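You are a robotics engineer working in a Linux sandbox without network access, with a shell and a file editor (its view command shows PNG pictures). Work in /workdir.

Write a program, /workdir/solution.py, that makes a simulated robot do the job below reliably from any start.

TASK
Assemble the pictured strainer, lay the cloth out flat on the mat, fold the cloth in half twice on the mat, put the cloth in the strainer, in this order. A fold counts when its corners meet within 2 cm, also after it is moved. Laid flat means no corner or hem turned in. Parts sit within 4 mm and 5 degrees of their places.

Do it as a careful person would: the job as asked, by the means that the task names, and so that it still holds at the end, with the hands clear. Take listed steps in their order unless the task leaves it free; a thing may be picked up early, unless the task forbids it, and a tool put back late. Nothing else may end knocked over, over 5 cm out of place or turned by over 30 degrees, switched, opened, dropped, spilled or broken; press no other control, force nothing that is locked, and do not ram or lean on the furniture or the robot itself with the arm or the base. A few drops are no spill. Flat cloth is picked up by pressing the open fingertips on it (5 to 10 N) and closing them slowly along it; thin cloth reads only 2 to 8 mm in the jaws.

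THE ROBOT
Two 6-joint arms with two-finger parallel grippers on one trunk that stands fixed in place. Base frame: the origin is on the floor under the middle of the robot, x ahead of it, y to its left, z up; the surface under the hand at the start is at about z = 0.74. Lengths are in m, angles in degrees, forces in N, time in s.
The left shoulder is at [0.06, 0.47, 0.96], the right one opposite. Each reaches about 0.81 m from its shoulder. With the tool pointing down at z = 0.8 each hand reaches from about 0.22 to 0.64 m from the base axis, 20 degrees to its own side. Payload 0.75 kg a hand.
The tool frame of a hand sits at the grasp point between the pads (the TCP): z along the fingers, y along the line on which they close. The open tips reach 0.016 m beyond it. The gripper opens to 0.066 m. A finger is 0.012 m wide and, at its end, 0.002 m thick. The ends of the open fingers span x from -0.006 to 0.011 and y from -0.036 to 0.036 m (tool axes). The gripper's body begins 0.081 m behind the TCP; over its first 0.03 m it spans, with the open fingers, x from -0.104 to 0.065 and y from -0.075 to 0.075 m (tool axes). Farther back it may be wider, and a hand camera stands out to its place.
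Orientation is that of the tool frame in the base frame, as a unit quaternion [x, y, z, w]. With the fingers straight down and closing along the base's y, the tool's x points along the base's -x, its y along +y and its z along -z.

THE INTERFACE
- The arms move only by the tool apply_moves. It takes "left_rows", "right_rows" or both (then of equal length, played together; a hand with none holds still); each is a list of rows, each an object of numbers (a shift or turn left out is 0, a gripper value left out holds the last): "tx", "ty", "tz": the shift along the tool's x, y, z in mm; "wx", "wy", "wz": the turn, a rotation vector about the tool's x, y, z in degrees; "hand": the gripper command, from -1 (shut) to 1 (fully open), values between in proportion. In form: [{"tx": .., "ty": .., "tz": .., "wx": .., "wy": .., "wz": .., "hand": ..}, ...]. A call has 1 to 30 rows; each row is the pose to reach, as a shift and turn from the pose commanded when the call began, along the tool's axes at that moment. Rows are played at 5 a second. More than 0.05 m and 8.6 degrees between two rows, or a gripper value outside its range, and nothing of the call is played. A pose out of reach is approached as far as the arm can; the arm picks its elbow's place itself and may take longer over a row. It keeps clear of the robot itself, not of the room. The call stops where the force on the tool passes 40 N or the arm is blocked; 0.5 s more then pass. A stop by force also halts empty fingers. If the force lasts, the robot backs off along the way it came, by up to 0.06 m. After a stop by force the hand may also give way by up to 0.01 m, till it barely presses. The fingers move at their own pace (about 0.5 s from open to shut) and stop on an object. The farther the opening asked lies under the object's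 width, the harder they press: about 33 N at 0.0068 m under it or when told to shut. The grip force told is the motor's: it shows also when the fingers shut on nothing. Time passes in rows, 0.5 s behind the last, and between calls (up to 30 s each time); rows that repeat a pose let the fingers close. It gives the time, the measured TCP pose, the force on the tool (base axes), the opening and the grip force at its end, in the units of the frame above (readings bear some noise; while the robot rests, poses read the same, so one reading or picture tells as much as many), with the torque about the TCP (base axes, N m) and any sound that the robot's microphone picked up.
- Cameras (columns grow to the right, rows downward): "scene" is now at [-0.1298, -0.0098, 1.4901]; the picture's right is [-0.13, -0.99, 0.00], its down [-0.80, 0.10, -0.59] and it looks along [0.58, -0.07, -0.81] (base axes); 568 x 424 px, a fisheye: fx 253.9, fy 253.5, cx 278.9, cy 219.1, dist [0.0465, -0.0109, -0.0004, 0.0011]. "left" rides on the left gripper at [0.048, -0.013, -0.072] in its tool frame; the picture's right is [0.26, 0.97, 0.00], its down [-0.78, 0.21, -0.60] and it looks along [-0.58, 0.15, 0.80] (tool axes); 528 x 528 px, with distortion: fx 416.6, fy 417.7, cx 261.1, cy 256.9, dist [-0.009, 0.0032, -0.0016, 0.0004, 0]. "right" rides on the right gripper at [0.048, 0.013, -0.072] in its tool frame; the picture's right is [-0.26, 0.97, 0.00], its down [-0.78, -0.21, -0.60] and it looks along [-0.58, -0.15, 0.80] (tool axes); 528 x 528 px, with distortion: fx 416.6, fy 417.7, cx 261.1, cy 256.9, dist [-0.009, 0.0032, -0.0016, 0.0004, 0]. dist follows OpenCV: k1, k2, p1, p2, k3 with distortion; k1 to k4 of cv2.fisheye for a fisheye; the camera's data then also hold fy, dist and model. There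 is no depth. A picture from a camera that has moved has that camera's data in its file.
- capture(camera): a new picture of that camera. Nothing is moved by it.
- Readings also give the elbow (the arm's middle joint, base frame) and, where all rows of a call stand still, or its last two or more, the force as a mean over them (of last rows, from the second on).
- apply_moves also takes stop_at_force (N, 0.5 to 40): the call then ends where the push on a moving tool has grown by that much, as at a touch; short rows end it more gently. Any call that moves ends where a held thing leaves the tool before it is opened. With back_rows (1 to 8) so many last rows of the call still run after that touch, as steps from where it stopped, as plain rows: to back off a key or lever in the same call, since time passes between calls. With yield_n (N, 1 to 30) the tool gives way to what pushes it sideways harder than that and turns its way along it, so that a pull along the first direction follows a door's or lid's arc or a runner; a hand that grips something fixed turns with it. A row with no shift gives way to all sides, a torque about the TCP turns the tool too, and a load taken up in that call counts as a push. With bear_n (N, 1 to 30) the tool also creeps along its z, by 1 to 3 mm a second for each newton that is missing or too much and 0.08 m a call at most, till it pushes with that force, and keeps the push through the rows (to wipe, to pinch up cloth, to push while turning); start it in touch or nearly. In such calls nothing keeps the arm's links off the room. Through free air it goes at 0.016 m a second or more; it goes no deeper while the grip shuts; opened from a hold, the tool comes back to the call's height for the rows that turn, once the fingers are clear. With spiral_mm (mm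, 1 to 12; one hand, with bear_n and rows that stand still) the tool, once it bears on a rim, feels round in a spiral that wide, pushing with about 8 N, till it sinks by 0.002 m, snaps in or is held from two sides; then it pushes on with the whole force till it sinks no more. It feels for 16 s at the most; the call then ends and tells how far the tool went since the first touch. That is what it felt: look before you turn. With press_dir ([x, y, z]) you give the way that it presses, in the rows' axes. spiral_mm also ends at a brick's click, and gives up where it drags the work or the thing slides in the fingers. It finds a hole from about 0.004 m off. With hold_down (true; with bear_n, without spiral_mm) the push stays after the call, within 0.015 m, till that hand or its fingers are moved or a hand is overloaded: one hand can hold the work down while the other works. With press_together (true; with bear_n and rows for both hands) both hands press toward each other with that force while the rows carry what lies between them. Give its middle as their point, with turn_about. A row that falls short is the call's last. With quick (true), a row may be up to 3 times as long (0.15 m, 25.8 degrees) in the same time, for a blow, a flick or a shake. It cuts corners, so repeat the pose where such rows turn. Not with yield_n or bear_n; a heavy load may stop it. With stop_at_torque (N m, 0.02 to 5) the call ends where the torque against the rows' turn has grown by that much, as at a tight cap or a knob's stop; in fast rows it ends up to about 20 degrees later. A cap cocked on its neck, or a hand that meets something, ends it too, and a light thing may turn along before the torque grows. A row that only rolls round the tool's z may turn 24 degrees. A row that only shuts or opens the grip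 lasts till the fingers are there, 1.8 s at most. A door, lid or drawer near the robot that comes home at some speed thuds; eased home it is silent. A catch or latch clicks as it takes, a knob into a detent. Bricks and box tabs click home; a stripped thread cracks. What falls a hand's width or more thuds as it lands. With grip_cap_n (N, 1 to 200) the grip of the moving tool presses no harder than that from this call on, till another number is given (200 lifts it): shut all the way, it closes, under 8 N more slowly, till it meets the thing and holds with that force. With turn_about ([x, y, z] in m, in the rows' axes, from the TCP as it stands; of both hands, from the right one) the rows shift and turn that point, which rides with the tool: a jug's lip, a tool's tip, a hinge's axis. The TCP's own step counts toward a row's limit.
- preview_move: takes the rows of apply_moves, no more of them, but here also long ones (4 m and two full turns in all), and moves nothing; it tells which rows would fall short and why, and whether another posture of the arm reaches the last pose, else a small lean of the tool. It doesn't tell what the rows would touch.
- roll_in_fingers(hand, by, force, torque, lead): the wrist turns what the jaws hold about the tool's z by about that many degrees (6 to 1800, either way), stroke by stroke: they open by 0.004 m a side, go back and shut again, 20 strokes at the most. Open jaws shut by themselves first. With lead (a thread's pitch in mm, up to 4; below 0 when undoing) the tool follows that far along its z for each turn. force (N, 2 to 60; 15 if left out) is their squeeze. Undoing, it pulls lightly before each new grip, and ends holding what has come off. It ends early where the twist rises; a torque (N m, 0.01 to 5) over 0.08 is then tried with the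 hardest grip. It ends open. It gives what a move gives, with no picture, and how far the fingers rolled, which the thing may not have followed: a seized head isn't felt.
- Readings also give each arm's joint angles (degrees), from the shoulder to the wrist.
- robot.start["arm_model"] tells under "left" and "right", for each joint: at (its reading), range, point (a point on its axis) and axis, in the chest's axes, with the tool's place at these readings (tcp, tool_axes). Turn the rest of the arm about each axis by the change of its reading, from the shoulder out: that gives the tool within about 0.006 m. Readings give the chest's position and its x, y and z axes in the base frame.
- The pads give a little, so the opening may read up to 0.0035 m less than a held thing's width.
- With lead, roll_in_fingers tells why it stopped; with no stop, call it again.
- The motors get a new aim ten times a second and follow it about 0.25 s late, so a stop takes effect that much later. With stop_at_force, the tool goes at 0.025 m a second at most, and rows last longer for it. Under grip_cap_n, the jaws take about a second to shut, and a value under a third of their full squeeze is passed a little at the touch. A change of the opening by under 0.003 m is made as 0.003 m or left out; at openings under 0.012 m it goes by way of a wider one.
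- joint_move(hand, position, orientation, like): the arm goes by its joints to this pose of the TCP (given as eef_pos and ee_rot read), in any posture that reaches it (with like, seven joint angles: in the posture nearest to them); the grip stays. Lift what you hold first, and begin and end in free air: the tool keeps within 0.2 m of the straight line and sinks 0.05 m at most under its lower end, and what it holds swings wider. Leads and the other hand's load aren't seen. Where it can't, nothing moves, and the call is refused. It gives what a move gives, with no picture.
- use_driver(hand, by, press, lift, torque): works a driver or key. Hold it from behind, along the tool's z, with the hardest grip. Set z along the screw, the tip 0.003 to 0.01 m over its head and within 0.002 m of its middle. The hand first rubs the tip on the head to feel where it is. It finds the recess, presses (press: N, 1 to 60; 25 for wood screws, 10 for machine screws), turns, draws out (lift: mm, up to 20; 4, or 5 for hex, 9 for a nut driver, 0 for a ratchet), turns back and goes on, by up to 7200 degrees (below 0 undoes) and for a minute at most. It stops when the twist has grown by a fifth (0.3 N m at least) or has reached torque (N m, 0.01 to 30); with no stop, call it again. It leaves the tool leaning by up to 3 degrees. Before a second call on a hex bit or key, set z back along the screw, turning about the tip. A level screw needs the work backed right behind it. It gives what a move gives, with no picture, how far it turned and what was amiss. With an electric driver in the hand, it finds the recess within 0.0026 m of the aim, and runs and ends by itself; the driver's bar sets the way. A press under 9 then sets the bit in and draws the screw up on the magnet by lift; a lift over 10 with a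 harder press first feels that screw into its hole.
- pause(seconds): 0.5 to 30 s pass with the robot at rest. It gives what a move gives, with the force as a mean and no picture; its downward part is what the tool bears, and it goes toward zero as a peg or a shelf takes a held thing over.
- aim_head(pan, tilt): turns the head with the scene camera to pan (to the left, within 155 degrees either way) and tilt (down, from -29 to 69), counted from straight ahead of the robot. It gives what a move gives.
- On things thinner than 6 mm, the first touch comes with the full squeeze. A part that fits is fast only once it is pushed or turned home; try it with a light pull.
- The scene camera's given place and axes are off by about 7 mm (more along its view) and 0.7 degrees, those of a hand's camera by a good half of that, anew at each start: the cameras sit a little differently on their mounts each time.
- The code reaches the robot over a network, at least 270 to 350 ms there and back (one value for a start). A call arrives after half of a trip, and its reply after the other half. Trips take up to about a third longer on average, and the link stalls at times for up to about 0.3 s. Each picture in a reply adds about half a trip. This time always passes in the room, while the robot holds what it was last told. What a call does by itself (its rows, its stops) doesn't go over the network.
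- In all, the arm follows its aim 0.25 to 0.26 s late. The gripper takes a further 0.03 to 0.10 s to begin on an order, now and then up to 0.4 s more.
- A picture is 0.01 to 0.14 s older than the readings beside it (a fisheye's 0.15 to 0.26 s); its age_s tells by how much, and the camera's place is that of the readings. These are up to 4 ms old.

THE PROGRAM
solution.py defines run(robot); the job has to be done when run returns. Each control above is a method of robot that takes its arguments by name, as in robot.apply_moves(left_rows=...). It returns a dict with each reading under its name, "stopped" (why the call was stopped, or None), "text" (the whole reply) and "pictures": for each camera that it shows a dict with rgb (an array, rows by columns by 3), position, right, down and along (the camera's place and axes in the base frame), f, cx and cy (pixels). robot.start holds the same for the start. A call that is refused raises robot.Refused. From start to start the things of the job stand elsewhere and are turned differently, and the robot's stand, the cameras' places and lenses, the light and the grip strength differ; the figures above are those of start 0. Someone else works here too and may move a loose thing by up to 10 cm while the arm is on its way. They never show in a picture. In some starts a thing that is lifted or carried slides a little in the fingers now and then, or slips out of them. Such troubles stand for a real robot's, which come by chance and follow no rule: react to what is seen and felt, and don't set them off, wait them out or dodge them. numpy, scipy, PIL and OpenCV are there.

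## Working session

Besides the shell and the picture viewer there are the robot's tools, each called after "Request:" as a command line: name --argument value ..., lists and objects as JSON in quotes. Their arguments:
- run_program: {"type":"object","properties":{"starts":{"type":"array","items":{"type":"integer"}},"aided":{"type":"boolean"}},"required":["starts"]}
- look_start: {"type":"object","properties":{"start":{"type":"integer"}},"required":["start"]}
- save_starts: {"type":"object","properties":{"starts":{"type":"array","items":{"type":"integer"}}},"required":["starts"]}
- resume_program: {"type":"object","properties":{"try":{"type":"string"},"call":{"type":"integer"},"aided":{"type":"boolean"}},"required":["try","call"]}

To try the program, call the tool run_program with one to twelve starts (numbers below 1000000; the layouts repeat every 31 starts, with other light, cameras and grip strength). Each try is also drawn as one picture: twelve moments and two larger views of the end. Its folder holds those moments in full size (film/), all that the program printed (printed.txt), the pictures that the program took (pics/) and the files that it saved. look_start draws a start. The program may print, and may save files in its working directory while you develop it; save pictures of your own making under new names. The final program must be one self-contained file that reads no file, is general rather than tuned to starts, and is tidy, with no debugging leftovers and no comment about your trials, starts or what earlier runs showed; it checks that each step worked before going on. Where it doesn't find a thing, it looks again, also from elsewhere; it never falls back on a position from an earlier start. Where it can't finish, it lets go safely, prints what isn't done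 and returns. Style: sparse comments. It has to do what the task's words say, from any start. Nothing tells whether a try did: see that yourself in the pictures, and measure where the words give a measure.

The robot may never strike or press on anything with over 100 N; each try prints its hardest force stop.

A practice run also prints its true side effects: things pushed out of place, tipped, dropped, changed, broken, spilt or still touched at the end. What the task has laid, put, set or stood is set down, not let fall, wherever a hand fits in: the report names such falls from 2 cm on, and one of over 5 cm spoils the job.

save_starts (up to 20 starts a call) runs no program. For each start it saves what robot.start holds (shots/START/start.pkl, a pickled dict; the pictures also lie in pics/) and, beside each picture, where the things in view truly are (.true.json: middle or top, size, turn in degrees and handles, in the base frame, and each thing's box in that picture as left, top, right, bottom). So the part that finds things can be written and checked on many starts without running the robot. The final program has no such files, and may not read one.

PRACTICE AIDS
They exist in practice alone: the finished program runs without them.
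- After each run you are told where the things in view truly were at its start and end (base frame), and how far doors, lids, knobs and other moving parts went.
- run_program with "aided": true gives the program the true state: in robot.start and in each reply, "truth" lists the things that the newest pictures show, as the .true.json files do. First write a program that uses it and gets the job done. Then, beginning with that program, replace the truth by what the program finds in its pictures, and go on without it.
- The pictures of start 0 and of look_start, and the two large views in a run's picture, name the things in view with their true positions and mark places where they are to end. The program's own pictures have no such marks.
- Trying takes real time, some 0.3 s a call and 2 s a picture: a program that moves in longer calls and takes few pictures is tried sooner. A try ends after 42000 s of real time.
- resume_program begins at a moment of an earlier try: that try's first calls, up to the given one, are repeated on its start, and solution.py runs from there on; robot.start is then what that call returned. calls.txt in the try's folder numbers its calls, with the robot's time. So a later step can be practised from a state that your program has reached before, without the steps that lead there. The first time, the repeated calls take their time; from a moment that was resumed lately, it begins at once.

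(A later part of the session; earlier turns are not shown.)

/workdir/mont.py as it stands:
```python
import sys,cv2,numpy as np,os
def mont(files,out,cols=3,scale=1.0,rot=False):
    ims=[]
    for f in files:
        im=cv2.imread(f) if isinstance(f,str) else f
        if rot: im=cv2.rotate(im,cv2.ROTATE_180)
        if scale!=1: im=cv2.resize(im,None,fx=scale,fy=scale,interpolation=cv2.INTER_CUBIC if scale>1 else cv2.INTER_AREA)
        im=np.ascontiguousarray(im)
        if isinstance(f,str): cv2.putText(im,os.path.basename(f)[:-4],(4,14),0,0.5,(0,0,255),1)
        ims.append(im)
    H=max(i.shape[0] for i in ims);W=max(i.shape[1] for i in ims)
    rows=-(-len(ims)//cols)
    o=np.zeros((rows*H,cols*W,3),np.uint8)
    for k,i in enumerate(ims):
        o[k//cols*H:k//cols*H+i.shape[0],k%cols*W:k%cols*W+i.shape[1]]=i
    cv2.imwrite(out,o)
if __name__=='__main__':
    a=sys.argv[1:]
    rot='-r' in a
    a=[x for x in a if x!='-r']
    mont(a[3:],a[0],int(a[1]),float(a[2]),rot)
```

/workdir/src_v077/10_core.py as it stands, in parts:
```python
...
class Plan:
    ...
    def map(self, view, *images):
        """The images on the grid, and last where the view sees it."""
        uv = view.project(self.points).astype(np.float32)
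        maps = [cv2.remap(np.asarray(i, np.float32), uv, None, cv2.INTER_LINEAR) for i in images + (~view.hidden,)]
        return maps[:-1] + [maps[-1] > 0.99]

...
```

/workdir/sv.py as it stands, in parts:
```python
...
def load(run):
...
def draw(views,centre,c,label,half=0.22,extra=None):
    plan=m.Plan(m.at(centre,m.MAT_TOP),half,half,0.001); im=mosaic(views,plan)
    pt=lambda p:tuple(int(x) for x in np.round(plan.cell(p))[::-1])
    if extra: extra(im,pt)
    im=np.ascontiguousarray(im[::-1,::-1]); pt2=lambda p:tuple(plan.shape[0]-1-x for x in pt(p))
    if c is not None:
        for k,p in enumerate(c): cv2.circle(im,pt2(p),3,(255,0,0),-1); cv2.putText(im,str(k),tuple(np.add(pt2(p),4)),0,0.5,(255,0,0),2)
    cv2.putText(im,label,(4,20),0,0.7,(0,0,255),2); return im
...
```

View /workdir/runs/078_start310/film.png

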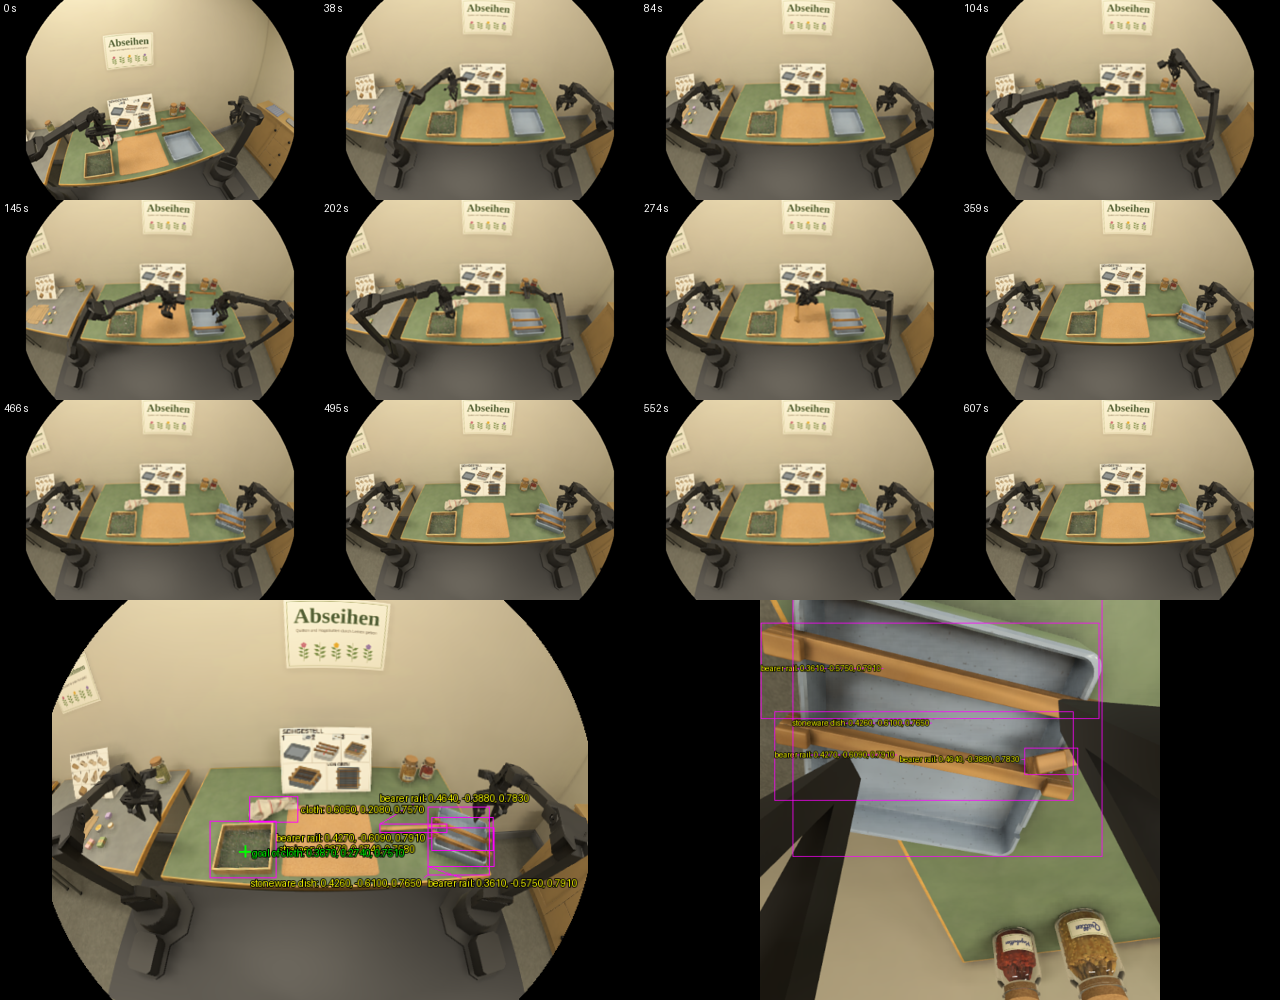

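```bash
cd /workdir && grep -v "# DBG" src/50_assembly.py; grep -E "^ *1(8[5-9]|9[0-2])\b" runs/078_start310/calls.txt | cut -c1-200
```

```text
# ---------------------------------------------------------------- assembling

SQUARE_IN_HAND = np.r_[0.004, 0.008, 0.003, np.radians([4, 0.5, 2])]
IN_HAND = np.r_[0.004, 0.008, 0.003, np.radians([4, 12, 2])]
NEAR_SEAT = np.r_[0.004, 0.004, 0.004, np.radians([2, 6, 1.5])]
VIEW_ERROR = np.r_[0.002, 0.002, 0.0005, np.radians([0.05, 0.05, 0.3])]
# A part that is held up is rubbed to and fro: x and y in mm, heading in degrees.
RUBS = [(4.5, 0, 0), (-5.5, 0, 0.8), (3, 5, 0), (6.5, 0, 0.8)]
BODY = HAND.points[HAND.points[:, 2] < -0.075]


def finger_points(opening):
    return np.array([[x * (0.006 + 0.15 * back), side * (opening / 2 + outer * (0.002 + 0.42 * back)), TIP - back]
                     for back in np.arange(0, 0.07, 0.004) for side in (1, -1) for x in (1, -1) for outer in (0, 1)])


def clearance(points, obstacles):
    return min([1] + [shape.distance(S, points) for shape, S in obstacles])


def plan_grasp(arm, middle, looks, thickness, depth, rolls, obstacles, tilt=0):
    """The most upright reachable tool pose astride a bar that keeps the hand off the obstacles, and its opening; or None."""
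    best = np.inf, None
    for look, roll, pitch in itertools.product(looks, rolls, range(-24, 25, 6)):
        cost = abs(roll) / 8 + abs(pitch) / 12
        R = turn(toward(look) * np.radians(tilt + roll)) @ tool_down(look, pitch)
        T = pose(middle + R[:, 2] * (depth - TIP), R)
        opening = thickness * (np.cos(np.radians(roll)) + abs(np.sin(np.radians(roll)))) + 0.012
        T = shifted(T, UP * max(0, TABLE + 0.0005 - apply(T, finger_points(opening))[:, 2].min()))
        if cost > best[0] or any(arm.reach(S, margin=4) is None for S in (T, shifted(T, UP * 0.07), backed(T, 0.09))):
            continue
        room = clearance(apply(T, np.r_[finger_points(opening), BODY, BODY - [0, 0, 0.03]]), obstacles)
        cost += 700 * max(0, 0.004 - room) + abs(arm.reach(T)[5]) / 10
        if room > 0 and cost < best[0]:
            best = cost, (T, opening)
    return best[1]


def squared(held):
    """A held rail's pose once its bar lies flat against the pads."""
    across = max((side * held[:3, axis] for side in (1, -1) for axis in (0, 2)), key=lambda v: v[1])
    R = turn(unit(np.cross(across, [0, 1, 0])) * np.arccos(np.clip(across[1], -1, 1))) @ held[:3, :3]
    return pose(apply(held, BAR) * [1, 0, 1] - R @ BAR, R)


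def offset(shape, A, B):
    return norm(apply(A, shape.points) - apply(B, shape.points)).max()


class Assembly:
    def __init__(self, rig, mat):
        self.rig, self.mat = rig, mat
        self.dish = None
        self.filled = []
        self.loose = []
        self.notch_heading = None
        self.held = None
        self.taken_from = None
        self.sieve = None
        self.side_turns = [0, -30]
        self.doubts = 0
        self.searches = [self.search_mat, self.search_dish]

    def fixed(self):
        return [(DISH, self.dish)] + [(RAIL, self.dish @ seat) for seat in self.filled]

    def ground(self, p):
        return MAT_TOP if square_distance(self.mat, p) < MAT_HALF else TABLE

    def stand_by(self):
        self.rig.go({self.rig.left: pose([0.3, self.mat[1, 3] + 0.2, 1.0], tool_down(-65, 10))})

    def side_views(self, target):
        """The left hand's pictures from two sides of the dish, each trued on its rim. They renew its pose while no sieve hides it."""
        rig = self.rig
        yaw = next((yaw for yaw in (-62, -70, -78) if rig.vantage(rig.left, target, yaw, 15, 0.37, 0) is not None), -86)
        self.side_turns.reverse()
        views = sum((rig.look_at(rig.left, target, yaw + turned, 15, 0.37, 0) for turned in self.side_turns), [])
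        if not views:
            raise Failed('the left hand does not get to see the dish')
        dish, agree = fit([DISH_RIM], views, self.dish, ON_TABLE, (0.008, 0.004, 0.002), self.fixed()[1:])
        if agree > 0.25 and len(self.filled) < 3:
            self.dish = dish
        for view in views:
            dish, agree = fit([DISH_RIM], [view], self.dish, VIEW_ERROR, (0.006, 0.003, 0.002), self.fixed()[1:])
            if agree > 0.25:
                view.T = self.dish @ inverse(dish) @ view.T
        return views

    def close_on(self, arm, part, grasp, opening, widths, unmoved=lambda: True):
        """Go down to the grasp and shut; returns the part's pose in the hand, or comes back up without it."""
        rig = self.rig
        rig.move(arm, backed(grasp, 0.035), width=opening)
        rig.settle([arm], 0.0012, 0.7, 3)
        if unmoved() and rig.move(arm, grasp, step=0.012) and (rig.settle([arm], 0.0022, 0.7, 2) or rig.arrived(arm, 0.005, 2)):
            rig.grip([arm], 0)
            if widths[0] < arm.width < widths[1] and unmoved():
                rig.holding, self.doubts = [arm], 0
                if part[2, 3] < MAT_TOP + 0.005:
                    self.taken_from = part
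                self.held = inverse(arm.tool()) @ part
                return self.held
            rig.grip([arm], opening)
        rig.move(arm, backed(grasp, 0.09))

    def let_go(self, arm, opening):
        self.rig.holding = []
        self.rig.grip([arm], np.clip(arm.width + 0.01, opening, FULL_OPEN))
        self.rig.move(arm, backed(arm.tool(arm.goal), 0.04), step=0.015)
        self.rig.rise(arm, 0.07, FULL_OPEN)

    def put_back(self, arm):
        """Stand a part that did not go in where it was taken from."""
        if arm.width > 0.003:
            self.rig.park(self.rig.other(arm))
            place = self.taken_from @ inverse(self.held)
            if self.rig.move(arm, shifted(place, UP * max(0, arm.tool(arm.goal)[2, 3] - place[2, 3])), step=0.025):
                self.rig.move(arm, place, step=0.008)

    def persist(self, step, *arguments):
        """Repeat a step until it works."""
        for _ in range(10):
            try:
                if step(*arguments):
                    return True
            except self.rig.troubles:
                self.loose, self.sieve = [], None
                for arm in self.rig.holding:
                    with contextlib.suppress(Failed):
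                        self.put_back(arm)
                    self.let_go(arm, 0.03)
        return False

    def measure_held(self, shapes, held, target):
        """The held part's pose in the right hand, or None if it is not seen there."""
        views, tool = self.side_views(target), self.rig.right.tool()
        best, square = (0, None), shapes == [RAIL] and self.rig.right.width < 0.0165
        if square:
            held = squared(held)
        for slide, tilt in itertools.product((0, -0.02, 0.02), (0, -0.12, 0.12)):
            guess = tool @ pose([slide, 0, 0], turn([0, tilt, 0])) @ held
            part, agree = fit(shapes, views, guess, SQUARE_IN_HAND if square else IN_HAND, others=self.fixed())
            best = max(best, (agree, part), key=lambda b: b[0])
            if agree > 0.6:
                break
        return inverse(tool) @ best[1] if best[0] > 0.3 else None

    def lower_into(self, shapes, held, seat, hover):
        """Bring the held part over its seat, line it up and ease it in, or else put it back. True if it went in."""
        rig, arm = self.rig, self.rig.right
        for _ in range(5):
            if not rig.move(arm, shifted(self.dish @ seat, UP * hover) @ inverse(held), step=0.03) or arm.width < 0.003:
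                break
            measured = self.measure_held(shapes, held, (self.dish @ seat)[:3, 3] + UP * 0.03)
            if measured is None:
                continue
            change = offset(shapes[0], held, measured)
            held = self.held = measured
            if change < 0.015:
                if self.ease_in(held, self.dish @ seat):
                    return True
                rig.rise(arm, hover - (arm.tool(arm.goal) @ held)[2, 3] + (self.dish @ seat)[2, 3])
        self.put_back(arm)
        return False

    def ease_in(self, held, seat):
        """Straight down, kept in line by the readings until just above the notches, and then by feel. False if the part is held up."""
        rig, arm = self.rig, self.rig.right
        trim, rubs = np.zeros(6), iter(RUBS)

        def go(height, nudges=(0,), step=0.006):
            poses = (nudged(shifted(seat, UP * height), trim + nudge) @ inverse(held) for nudge in nudges)
            if not rig.move(arm, *poses, step=step) or arm.width < 0.003:
                raise Failed('the part was lost')
            return difference(arm.tool() @ held, seat)

        with contextlib.suppress(Failed):
            for aim in (0.023, 0.0195, 0.016, 0.013, 0.0105):
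                error = go(aim) - np.r_[0, 0, aim, 0, 0, 0]
                if aim < 0.018 and error[2] > 0.003:
                    return False
                trim -= 0.8 * error if aim > 0.018 else np.where(np.abs(error) > [0.0002, 0.0004, 1, 1, 1, 0.002], 0.7 * error, 0)
            height = aim
            while height > 0.0014:
                aim = max(height - 0.005, -0.001)
                height = go(aim)[2]
                if height > max(aim + 0.002, 0.0014):
                    rub = next(rubs, None)
                    if rub is None:
                        break
                    nudge = np.r_[rub[0] / 1000, rub[1] / 1000, 0, 0, 0, np.radians(rub[2])]
                    height = go(height - 0.003, (0, nudge, -nudge, 0), 0.0025)[2]
            return height < 0.002
        return False

    def inspect(self, shapes, seat):
        """Where the released part is seen (None if not near its seat), and whether it sits in the seat."""
        views = self.side_views((self.dish @ seat)[:3, 3] + UP * 0.02)
        for x, z in ((0, 0), (0, 0.008), (0.012, 0.008), (-0.012, 0.008)):
            part, agree = fit(shapes, views, shifted(self.dish @ seat, [x, 0, z]), NEAR_SEAT, others=self.fixed())
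            if agree > 0.35:
                break
        return (part, offset(shapes[0], part, self.dish @ seat) < 0.0042) if agree > 0.35 else (None, False)

    # ------------------------------------------------------------ rails

    def search_dish(self, from_above):
        self.rig.park(self.rig.right)
        views = [from_above] + self.side_views(self.dish[:3, 3] + UP * 0.05)
        return rail_on_dish(views, self.dish, self.mat, self.fixed() + [(RAIL, T) for T in self.loose])

    def search_mat(self, _):
        rig = self.rig
        rig.park(rig.left)
        views = (rig.look_at(rig.right, self.mat[:3, 3] - [0.05, 0, 0], yaw, -15, 0.34, -0.2) for yaw in (10, 80))
        return rail_on_mat(sum(views, []), self.mat)

    def survey(self):
        rig = self.rig
        rig.park()
        self.dish, views = find_dish(rig, self.filled)
        for yaw, shift in ((-90, 0.0), (90, 0.05)):
            views += rig.look_at(rig.right, [0.65, self.dish[1, 3] + shift, TABLE], yaw, -15, 0.42, -0.2)
        self.loose = sorted(rails_on_table(views, self.dish, self.mat, 3 - len(self.filled), self.fixed()),
                            key=lambda T: (not on_its_feet(T), T[0, 3]))
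        for search in list(self.searches):
            if len(self.loose) + len(self.filled) < 3:
                self.searches.reverse()
                fallen = search(views[0])
                self.loose[:0] = [] if fallen is None else [fallen]

    def rail_grasp(self, rail, obstacles):
        """A grasp on the rail's middle or else on an end; also its opening."""
        look = wrap(heading(rail[:, 1]) - 90, 180) - 90
        tilt = np.degrees(np.arctan2(np.cross(UP, rail[:3, 2]) @ toward(look), rail[2, 2]))
        for along in (0, -0.097, 0.097, -0.131, 0.131):
            thickness = 0.035 if abs(along) > 0.11 and abs(rail[2, 2]) < 0.5 else 0.016
            grasp = plan_grasp(self.rig.right, apply(rail, BAR + [0, along, 0]), [look], thickness, 0.0085, range(-44, 45, 4), obstacles,
                               0.6 * wrap(tilt, 90))
            if grasp:
                return grasp
        raise Failed('a rail lies out of reach')

    def well_held(self):
        """Whether the rail is held from above by its middle. Caught by its edges, it may turn flat in the fingers at any time."""
        if self.rig.right.width < 0.0165:
            self.held = squared(self.held)
        return abs(self.held[1, 2]) < 0.42 and self.held[2, 2] < 0 and abs(self.held[0, 3]) < 0.06

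    def stand(self, obstacles):
        """Stand the held rail where the hand can take it from above, and return its pose there."""
        rig, arm = self.rig, self.rig.right
        start, carried = arm.tool(arm.goal), np.r_[apply(self.held, RAIL.points), finger_points(0.03), BODY]
        for x in sorted(np.arange(0.16, 0.35, 0.01), key=lambda x: abs(x - 0.25)):
            place = pose(self.dish[:3, 3] + [x, -0.02, 0], spin(0 if (start @ self.held)[1, 1] > 0 else 180))
            end = place @ inverse(self.held)
            if arm.reach(end) is not None and all(clearance(apply(backed(end, back), carried), obstacles) > 0.012 for back in (0, 0.03)):
                break
        else:
            raise Failed('there is no room for the rail')
        for height in np.arange(0.01, 0.1, 0.015):
            route = [pose(at(T[:3, 3], max(start[2, 3], end[2, 3]) + height), T[:3, :3]) for T in (start, end)]
            swept = (apply(nudged(route[0], difference(*route[::-1]) * s), carried) for s in np.linspace(0, 1, 12))
            if all(clearance(points, obstacles) > 0.004 for points in swept):
                break
        if rig.move(arm, *route, step=0.012) and not self.well_held():
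            rig.move(arm, place @ inverse(self.held), step=0.005)
            self.let_go(arm, 0.032)
            return place

    def meeting(self, place):
        """Poses in which the left hand takes the rail by its top from the right one, and in which it stands it at the place."""
        left, right = self.rig.arms
        for (y, roll), along, end, look, yaw in itertools.product(((0, 45), (0, 60), (0, 30), (0, 85), (0.06, 85), (-0.06, 95)),
                                                                  (0.06, -0.06, 0.08, -0.08), (90, -90), (90, -90), (0, 180)):
            rail = pose([0.42, y, 0.93], turn([-np.radians(roll), 0, 0]) @ spin(end))
            grip = pose(BAR + [0, along, 0.0075], tool_down(look))
            giving, taking, standing = rail @ inverse(self.held), rail @ grip, place @ pose([0, 0, 0], spin(yaw)) @ grip
            joints = [arm.reach(T, margin=6) for arm, T in ((left, taking), (right, giving), (left, standing), (left, backed(taking, 0.09)))]
            if all(q is not None for q in joints) and abs(joints[0][5] - joints[2][5]) < 2.6 and arm_gap({left: joints[0], right: joints[1]}) > 0.01:
                return giving, grip, standing
        raise Failed('the hands cannot pass the rail')

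    def hand_over(self):
        """A rail that fell on its side is passed to the left hand, which stands it on the mat. Returns its pose there."""
        rig, (left, right) = self.rig, self.rig.arms
        place = pose([self.mat[0, 3] - 0.09, 0.6 * self.mat[1, 3], MAT_TOP])
        rig.park(left)
        if not (rig.rise(right, 0.09) and rig.move(right, pose(at(self.dish[:3, 3], 0.93), right.tool(right.goal)[:3, :3]))):
            return None
        self.well_held()
        giving, grip, standing = self.meeting(place)
        rig.go({right: giving}, None)
        rig.settle([right], 0.002, 1, 2)
        rail = right.tool() @ self.held
        rig.go({left: backed(rail @ grip, 0.09)})
        if right.width < 0.011 or self.close_on(left, rail, rail @ grip, 0.036, (0.011, 0.025)) is None:
            self.put_back(right)
            return self.let_go(right, 0.03)
        self.let_go(right, 0.036)
        rig.holding, self.taken_from = [left], place
        rig.park(right)
        rig.go({left: shifted(standing, UP * 0.1)}, None)
        stood = rig.move(left, shifted(standing, UP * 0.012), step=0.02) and left.width > 0.011
        if stood:
            rig.settle([left], 0.0015, 0.7, 2)
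            rig.move(left, standing, step=0.005, force=-3 * UP)
        self.let_go(left, 0.032)
        rig.park(left)
        return place if stood else None

    def take_rail(self, rail, anew=2):
        """Pick the rail up; returns its pose in the hand, or None. One that is badly held is put down and taken anew."""
        rig, arm = self.rig, self.rig.right
        obstacles = self.fixed() + [(RAIL, T) for T in self.loose]
        rig.go({arm: backed(self.rail_grasp(rail, obstacles)[0], 0.09)})
        if self.ground(apply(rail, BAR)) == TABLE:
            spread, least = (ON_TABLE, 0.4) if rail[2, 3] < MAT_TOP + 0.005 and np.abs(rail[2, :3]).max() > 0.99 else (NEAR_SEAT, 0.1)
            seen, agree = fit([RAIL], [rig.look(arm)], rail, spread, (0.008, 0.004, 0.002), obstacles)
            self.doubts = self.doubts + 1 if agree < least else 0
            if self.doubts in (1, 2):
                return None
            rail = rail if self.doubts else seen
        grasp, opening = self.rail_grasp(rail, obstacles)
        if self.close_on(arm, rail, grasp, opening, (0.011, max(0.025, opening - 0.01))) is None:
            return None
        if not self.well_held():
            place = self.stand(obstacles) if -self.held[2, 2] > abs(self.held[1, 2]) - 0.05 else self.hand_over()
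            if rig.stopped or not rig.holding:
                return self.take_rail(place, anew - 1) if place is not None and anew else None
        if rig.rise(arm, max(TABLE + 0.072 - (arm.tool(arm.goal) @ self.held)[2, 3], 0.035)) and self.well_held():
            return self.held

    def set_rail(self, seat):
        """One try at the seat. A rail that is left askew in it is the next to be taken."""
        if not self.loose:
            self.survey()
        if not self.loose:
            return False
        self.stand_by()
        held = self.take_rail(self.loose.pop(0))
        went_in = held is not None and self.lower_into([RAIL], held, seat, 0.034)
        if self.rig.holding:
            self.let_go(self.rig.right, 0.03)
        rail, done = self.inspect([RAIL], seat) if went_in else (None, False)
        if done:
            self.filled.append(seat)
        else:
            self.loose = [] if rail is None else [rail] + self.loose
        return done

    # ------------------------------------------------------------ sieve

    def sight_sieve(self, arm, place, distance=0.36):
        for _ in range(2):
            views = self.rig.look_at(arm, at(place, 0.776), arm.bearing(place), -18, distance, -0.2)
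            sieve = find_sieve(views, place, self.ground(place)) if views else None
            if sieve is None or norm(sieve[:2, 3] - place[:2]) < 0.06:
                break
            place = sieve[:3, 3]
        return sieve

    def notch_side(self, sieve):
        """The sieve's pose with the notched walls on its y axis."""
        options, views = [sieve, sieve @ pose([0, 0, 0], spin(90))], []
        for yaw in (45, 80, 15):
            look = yaw + heading(sieve[:, 0])
            views += self.rig.look_at(self.rig.left, sieve[:3, 3] - toward(look) * 0.08, look, 12, 0.33, 0)
            contrasts = [notch_contrast(views, T) for T in options]
            if abs(contrasts[0] - contrasts[1]) > 0.15:
                break
        return options[int(np.argmax(contrasts))]

    def take_sieve(self, arm, sieve, wall):
        """Grip the middle of a wall (its heading from the sieve's x); returns the sieve's pose in the hand, or None."""
        def plan(sieve):
            looks = heading(sieve[:, 0]) + wall + np.array([90, -90])
            grasp = plan_grasp(arm, apply(sieve, toward(wall) * 0.1045 + UP * 0.026), looks, 0.012, 0.01, [0], [])
            if not grasp:
                raise Failed('the sieve stands out of reach')
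            return grasp

        def unmoved():
            """Whether the sieve is still in its place, for as long as the fingers leave enough of it in sight."""
            if shares[-1] > 0.7:
                shares.append(fit([SIEVE_RIM], [self.rig.look(arm)], seen, ON_TABLE, (0.006, 0.003, 0.002))[1])
            self.doubts += shares[-1] < 0.2
            return shares[-1] >= 0.2 or self.doubts > 2

        shares = [1]
        self.rig.go({arm: backed(plan(sieve)[0], 0.1)})
        seen, agree = fit([SIEVE_RIM], [self.rig.look(arm)], sieve, ON_TABLE, (0.006, 0.003, 0.002))
        return self.close_on(arm, seen, *plan(seen), (0.003, 0.011), unmoved) if agree > 0.4 else None

    def fetch_sieve(self, place):
        """The left hand stands the sieve on the mat, where the right hand reaches it, with its notches along y."""
        rig, arm = self.rig, self.rig.left
        for shift in (0.33, 0.1, 0.5) if self.notch_heading is None else (0.05, 0.33, 0.5):
            sieve = self.sight_sieve(arm, self.mat[:3, 3] + [-0.06, shift, 0], 0.42)
            if sieve is not None:
                break
        else:
            return False
        if self.notch_heading is None:
            sieve = self.notch_side(sieve)
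            rig.rise(arm, 0.06)
        elif abs(wrap(heading(sieve[:, 0]) - self.notch_heading, 180)) > 45:
            sieve = sieve @ pose([0, 0, 0], spin(90))
        if norm(apply(sieve, [0, 0.1, 0]) - arm.shoulder) > norm(apply(sieve, [0, -0.1, 0]) - arm.shoulder) or sieve[1, 1] < -0.8:
            sieve = sieve @ pose([0, 0, 0], spin(180))
        held = self.take_sieve(arm, sieve, 90)
        if held is None:
            return False
        start, high = arm.tool(arm.goal) @ held, MAT_TOP + 0.035
        clear = at([place[0, 3], self.mat[1, 3] + 0.03], high)
        turns = [pose(clear, spin(a)) for a in np.linspace(heading(start[:, 0]), heading(place[:, 0]), 5)]
        route = [shifted(start, UP * 0.04)] + turns + [shifted(place, UP * 0.035)]
        carried = rig.move(arm, *(T @ inverse(held) for T in route), step=0.025)
        self.notch_heading = heading((arm.tool() @ held)[:, 0])
        if carried:
            rig.move(arm, place @ inverse(held), step=0.007, force=-2 * UP)
        self.let_go(arm, 0.026)
        return carried

    def set_sieve(self):
        """One try at the sieve. One that is left askew on the rails is taken from there at the next."""
        rig, arm = self.rig, self.rig.right
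        middle, sieve, self.sieve = self.mat[:3, 3], self.sieve, None
        place = pose([middle[0] - 0.065, np.clip(0, middle[1] - 0.05, middle[1] + 0.05), MAT_TOP], self.dish[:3, :3])
        if sieve is None:
            rig.park()
            if self.fetch_sieve(place):
                rig.park(rig.left)
                sieve = self.sight_sieve(arm, place[:3, 3])
        else:
            self.stand_by()
        held = None if sieve is None else self.take_sieve(arm, sieve, 180)
        if held is None:
            return False
        went_in = rig.rise(arm, TABLE + 0.095 - (arm.tool() @ held)[2, 3]) and self.lower_into([SIEVE, SIEVE_RIM], held, SIEVE_SEAT, 0.04)
        self.let_go(arm, 0.024)
        if not went_in:
            rig.park(arm)
        self.sieve, done = self.inspect([SIEVE, SIEVE_RIM], SIEVE_SEAT)
        return done


def assemble(rig, mat):
    """Returns the sieve's pose."""
    work = Assembly(rig, mat)
    if not all(work.persist(work.set_rail, seat) for seat in RAIL_SEATS):
        raise Failed('a rail could not be set into its notches')
    if not work.persist(work.set_sieve):
        raise Failed('the sieve could not be set on the rails')
    rig.park()
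    return work.dish @ SIEVE_SEAT
185 320.5 s apply_moves
186 321.7 s apply_moves
187 323.1 s apply_moves
188 326.6 s apply_moves
189 331.5 s apply_moves
190 331.9 s capture
191 333.9 s apply_moves
192 334.2 s capture
```

```bash
cd /workdir && grep -h "side dish" runs/07[0-8]*/dbg.txt | awk '{print int($7*10)}' | sort -n | uniq -c | tr '\n' ' '; for s in 291 292 315; do echo == $s; sed -n '/STEP fold_once/,/folded?/p' runs/078_start$s/dbg.txt | head -9 | cut -c1-200; done; echo; sed -n '/STEP lift_into/,/AGAIN/p' runs/078_start312/dbg.txt | cut -c1-170; cat > an108.py <<'E'
import sys,sv
from mont import mont
ims=[]
for spec in sys.argv[3:]:
    run,r=spec.split(':'); mat,get,S=sv.load(run)
    for p in map(int,r.split(',')):
        i,vs,centre,c=[s for s in S if s[0]<=p][-1]
        ims.append(sv.draw([get(j) for j in vs],centre if c is None else (c.max(0)+c.min(0))/2,c,f'{run[-3:]} p{i}',0.19))
mont(ims,'/workdir/v/a.png',int(sys.argv[1]),float(sys.argv[2]))
E
python3 an108.py 4 1.0 078_start291:64,67 078_start292:69,72 078_start315:85,88,96 078_start312:94
```

```text
      3 0       4 1      16 2      51 3      43 4      49 5      68 6      60 7      73 8      95 9       1 10 == 291
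[324 587s p65] STEP fold_once
[324 587s p65] marked open 0.98 top 0.757 [[298, 115, 1], [573, 116, 2], [573, -159, 12], [301, -162, 2]] sides [275 275 272 277]
[330 600s p65] pressed [('left', array([ 1. ,  0.2,  0.9,  0.1, -0.2, -0. ]), [1.2, 1.0, 10.4], array([ 0., -1.,  0.]), 0), ('right', array([ 1.6, -1.4, -0.4, -0.1, -0.3,  0.2]), [-3.6, -0.1, 8.5], ar
[331 603s p65] pinched [('left', 0.0019, array([-0.3, -0.1,  0.9])), ('right', 0.0022, array([ 0.3, -2.4, -0.4]))] [40, 40]
[334 610s p65] Z lifted held [6, -8, -5] free [16, -7, 9] h-f [7, 276, 0] h [242, 118] z [36, 45, 38, 43] most 283 [1.9, 2.2]
[337 618s p65] DONE run True [16.1, 15.6]
[341 624s p67] Z seen held [-1, -7, 4] free [-6, -3, 14] h-f [-6, 270, 9] h [197, 115] z [1, 15, 19, 15] most 274 [65.8, 66.0]
[341 624s p67] folded? 1 0.539 [276.  70. 295. 175.] 0.0453
[647 1281s p95] STEP fold_once
== 292
[437 877s p70] STEP fold_once
[437 877s p70] marked open 0.94 top 0.758 [[587, 97, 2], [578, -150, 4], [303, -149, 1], [323, 123, 11]] sides [246 275 273 266]
[443 892s p70] pressed [('left', array([ 2.1,  0.3,  1.8, -0.3, -0.3,  0.2]), [-1.5, -0.5, 12.3], array([-0.1, -1. ,  0. ]), 0), ('right', array([ 0.1, -1.1,  1.1,  0.2, -0.3, -0.1]), [1.6, 2.4, 11.8]
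[444 899s p70] pinched [('left', 0.002, array([1.7, 2.5, 2.1])), ('right', 0.0082, array([-0.5, -1.8,  1.4]))] [40, 40]
[447 906s p70] Z lifted held [1, -10, 26] free [2, 11, 25] h-f [-14, 261, -8] h [224, 103] z [30, 55, 47, 21] most 272 [2.0, 2.0]
[450 915s p70] DONE run True [16.3, 16.3]
[454 920s p72] Z seen held [-27, -13, -3] free [-21, 13, -2] h-f [-7, 260, -2] h [199, 109] z [9, 7, 4, 7] most 273 [66.0, 65.6]
[454 920s p72] folded? 1 0.5729 [273. 148. 287. 150.] 0.0051
== 315
[565 1102s p86] STEP fold_once
[565 1102s p86] marked open 0.99 top 0.757 [[562, 150, 12], [295, 148, 12], [294, -127, 1], [567, -126, 6]] sides [267 275 273 276]
[570 1114s p86] pressed [('left', array([ 0.8, -0.3,  1.7, -0.4, -0.3,  0.1]), [3.0, -0.1, 13.6], array([0., 1., 0.]), 0), ('right', array([2.2, 2.3, 1.6, 0.2, 0. , 0.2]), [-1.0, -0.3, 12.3], array([0
[571 1117s p86] pinched [('left', 0.0021, array([-1.6, -0.2,  1.8])), ('right', 0.0019, array([-0.2,  1.6,  2. ]))] [40, 40]
[574 1123s p86] Z lifted held [23, 14, 30] free [25, 20, -2] h-f [-13, 273, 1] h [226, 146] z [37, 35, 52, 22] most 290 [2.1, 1.9]
[577 1132s p86] DONE run True [16.4, 15.8]
[581 1138s p88] Z seen held [-21, 14, 12] free [1, 14, 6] h-f [0, 274, -1] h [196, 142] z [6, 12, 14, 2] most 288 [65.9, 65.9]
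[581 1138s p88] folded? 1 0.5361 [275. 143. 293. 132.] 0.0144

[529 1013s p91] STEP lift_into_sieve
[529 1013s p91] scoop 55 0 1.6072 0.0158 [0.3445 0.2242 0.7566] [ 15.  35. 132.  93.  50. -76.]
[529 1013s p91] leans [50, 45, 40, 35, 25, 19, 54, 50, 50, 45, 45, 45, 45, 45, 45, 45, 45, 31, 35, 29, 40, 45] 82 0.0233
[536 1026s p91] set [-1.2 -0.9  2.1 -0.2 -0.6 -0.5] 2.6
[536 1026s p91] slide right 96 [ 0.0237 -0.0807  0.    ] [ 0.0009  0.0318 -0.    ] -0.0 [-0.4 -0.7 -0.6]
[540 1036s p91] drawn 0 [([-1.3, -1.2, 0.6], [-0.6, -2.1, 2.9])]
[540 1036s p91] Z D held [-3, -5, -2] free [-3, -2, 0] h-f [-10, -5, 4] h [19, 156] z [1, 1, 4, 6] most 15 [44.8, 65.8]
[541 1037s p91] drawn 1 [([1.3, -4.4, 0.5], [-2.0, -6.0, 5.1])]
[541 1037s p91] Z D held [-3, -4, -1] free [-3, -1, 0] h-f [-10, -4, 5] h [23, 170] z [1, 1, 5, 6] most 14 [44.8, 65.8]
[542 1038s p91] drawn 2 [([3.8, -1.0, 0.6], [-2.8, -6.8, 5.1])]
[542 1038s p91] Z D held [-2, -2, 0] free [-3, -1, 0] h-f [-12, 1, 5] h [23, 179] z [1, 1, 6, 6] most 14 [44.8, 65.8]
[543 1039s p91] drawn -1 [([3.4, -1.2, 0.7], [2.4, 2.5, 2.1])]
[543 1039s p91] Z D held [-3, -2, -1] free [-3, -1, 0] h-f [-12, 1, 5] h [23, 179] z [1, 1, 5, 6] most 15 [44.5, 65.8]
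[545 1043s p91] Z pushed held [-3, -3, -1] free [-3, -1, 0] h-f [-11, 2, 5] h [23, 179] z [1, 1, 6, 7] most 14 [44.5, 65.8]
[547 1046s p92] Z clamped held [-3, -2, -4] free [-4, 1, 0] h-f [-11, -3, 13] h [22, 176] z [12, 12, 23, 27] most 19 [3.6, 65.8]
[547 1046s p92] bite left [[45, -6, -9], [42, -8, -13], [30, 5, -6], [34, 6, -7]]
[552 1063s p92] Z offered held [-4, -4, -1] free [52, 44, 197] h-f [37, 16, 111] h [151, -45] z [71, 268, 280, 281] most 223 [3.1, 65.8]
[552 1063s p92] bite left [[42, 5, -13], [39, 1, -15], [31, 14, -4]]
[554 1067s p92] Z missed held [-2, -2, -1] free [65, 41, 196] h-f [33, 16, 109] h [155, -47] z [74, 270, 280, 281] most 220 [3.1, 3.1]
[560 1081s p92] DONE run False [29.7, 65.8]
[564 1088s p94] Z seen held [-9, -7, -2] free [39, 3, 12] h-f [41, -4, 15] h [174, -59] z [18, 30, 38, 40] most 68 [65.8, 65.8]
[564 1088s p94] folded? 2 0.2153 [134. 113. 146. 112.] 0.0193
[564 1088s p94] AGAIN 0
```

View /workdir/v/a.png

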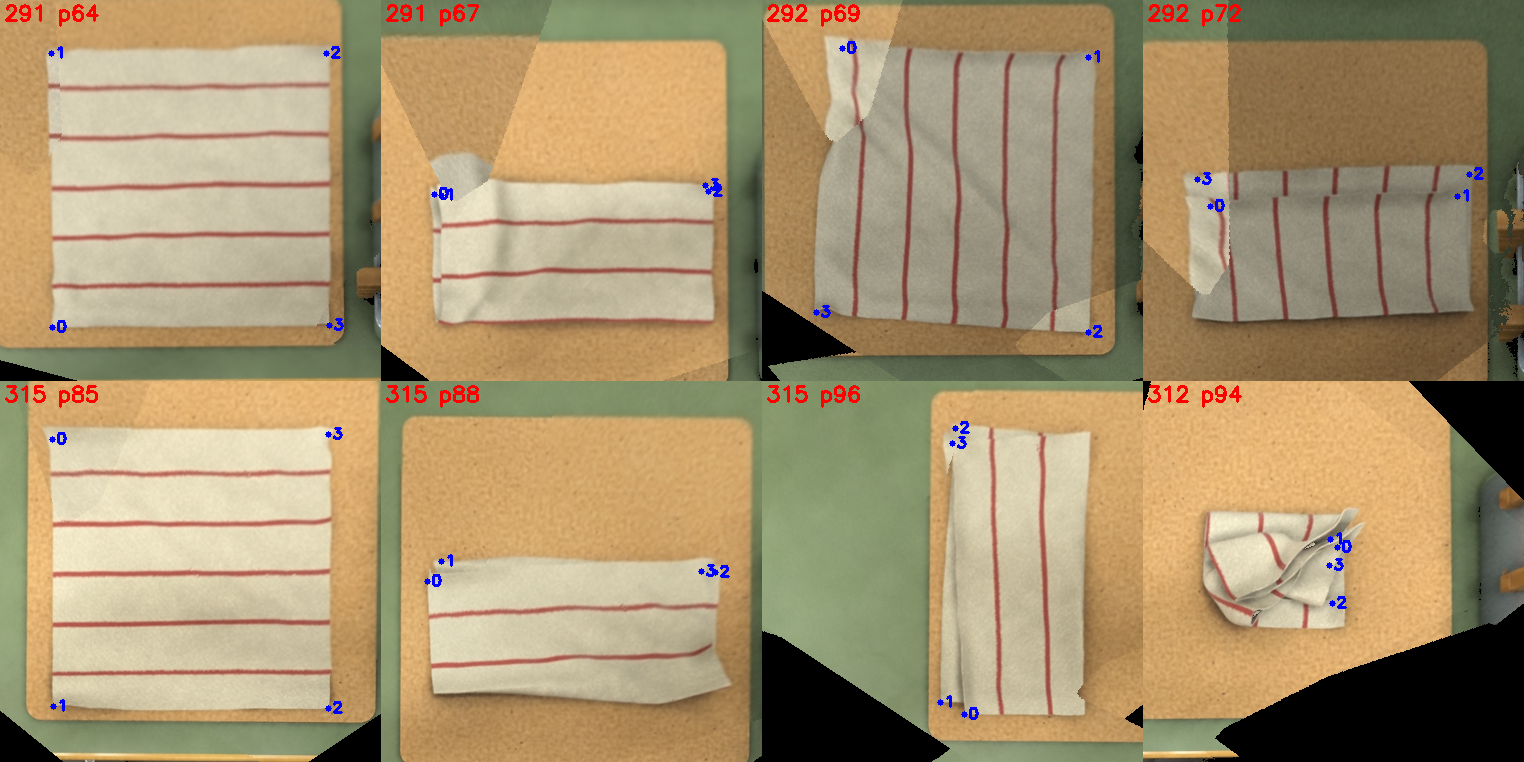

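```bash
cd /workdir && ls && wc -l src/*.py
```

```text
QUEUE
an1.py
an10.py
an100.py
an101.py
an102.py
an103.py
an104.py
an105.py
an106.py
an107.py
an108.py
an11.py
an12.py
an13.py
an14.py
an15.py
an16.py
an17.py
an18.py
an19.py
an2.py
an20.py
an21.py
an22.py
an23.py
an24.py
an25.py
an26.py
an27.py
an28.py
an29.py
an3.py
an30.py
an31.py
an32.py
an4.py
an40.py
an41.py
an42.py
an43.py
an44.py
an45.py
an46.py
an47.py
an48.py
an49.py
an5.py
an50.py
an51.py
an52.py
an53.py
an54.py
an55.py
an56.py
an57.py
an58.py
an59.py
an6.py
an60.py
an61.py
an62.py
an63.py
an64.py
an65.py
an66.py
an67.py
an68.py
an7.py
an70.py
an71.py
an72.py
an73.py
an74.py
an75.py
an76.py
an77.py
an78.py
an79.py
an8.py
an80.py
an81.py
an82.py
an83.py
an84.py
an85.py
an86.py
an87.py
an88.py
an89.py
an9.py
an90.py
an91.py
an92.py
an93.py
an94.py
an95.py
an96.py
an97.py
an98.py
an99.py
ba.py
bb.sh
build.py
calls.py
cv1.py
dd.sh
draw
dry.py
dry10.py
dry11.py
dry12.py
dry13.py
dry2.py
dry3.py
dry4.py
dry5.py
dry6.py
dry7.py
dry8.py
dry9.py
ds.py
ds2.py
ed.py
exp
fit1.py
fit2.py
fl.sh
geo.py
held
kin.py
lg.sh
lint.py
mkset.py
mont.py
passes.pkl
pics
pl.py
pp.py
pq.py
pv.py
replay.py
rr.sh
runs
set
shots
show_truth.py
snap.py
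solution.py
sp.py
src
src_v008
src_v009
src_v018
src_v019
src_v020
src_v022
src_v023
src_v024
src_v025
src_v026
src_v033
src_v034
src_v036
src_v037
src_v039
src_v041
src_v043
src_v053
src_v055
src_v056
src_v058
src_v059
src_v060
src_v061
src_v062
src_v065
src_v069
src_v070
src_v073
src_v077
start0
state
sumr.py
sv.py
t1.py
t10.py
t11.py
t12.py
t2.py
t3.py
t4.py
t5.py
t6.py
t7.py
t8.py
t9.py
t_rails.py
v
x_base.py
zc.py
   211 src/10_core.py
   145 src/15_shapes.py
   383 src/20_arm.py
   138 src/30_calibration.py
   187 src/40_parts.py
   478 src/50_assembly.py
   188 src/60_cloth_vision.py
   351 src/70_cloth.py
   291 src/75_spread.py
   504 src/78_fold.py
   265 src/85_dbg.py
    41 src/90_main.py
  3182 total
```

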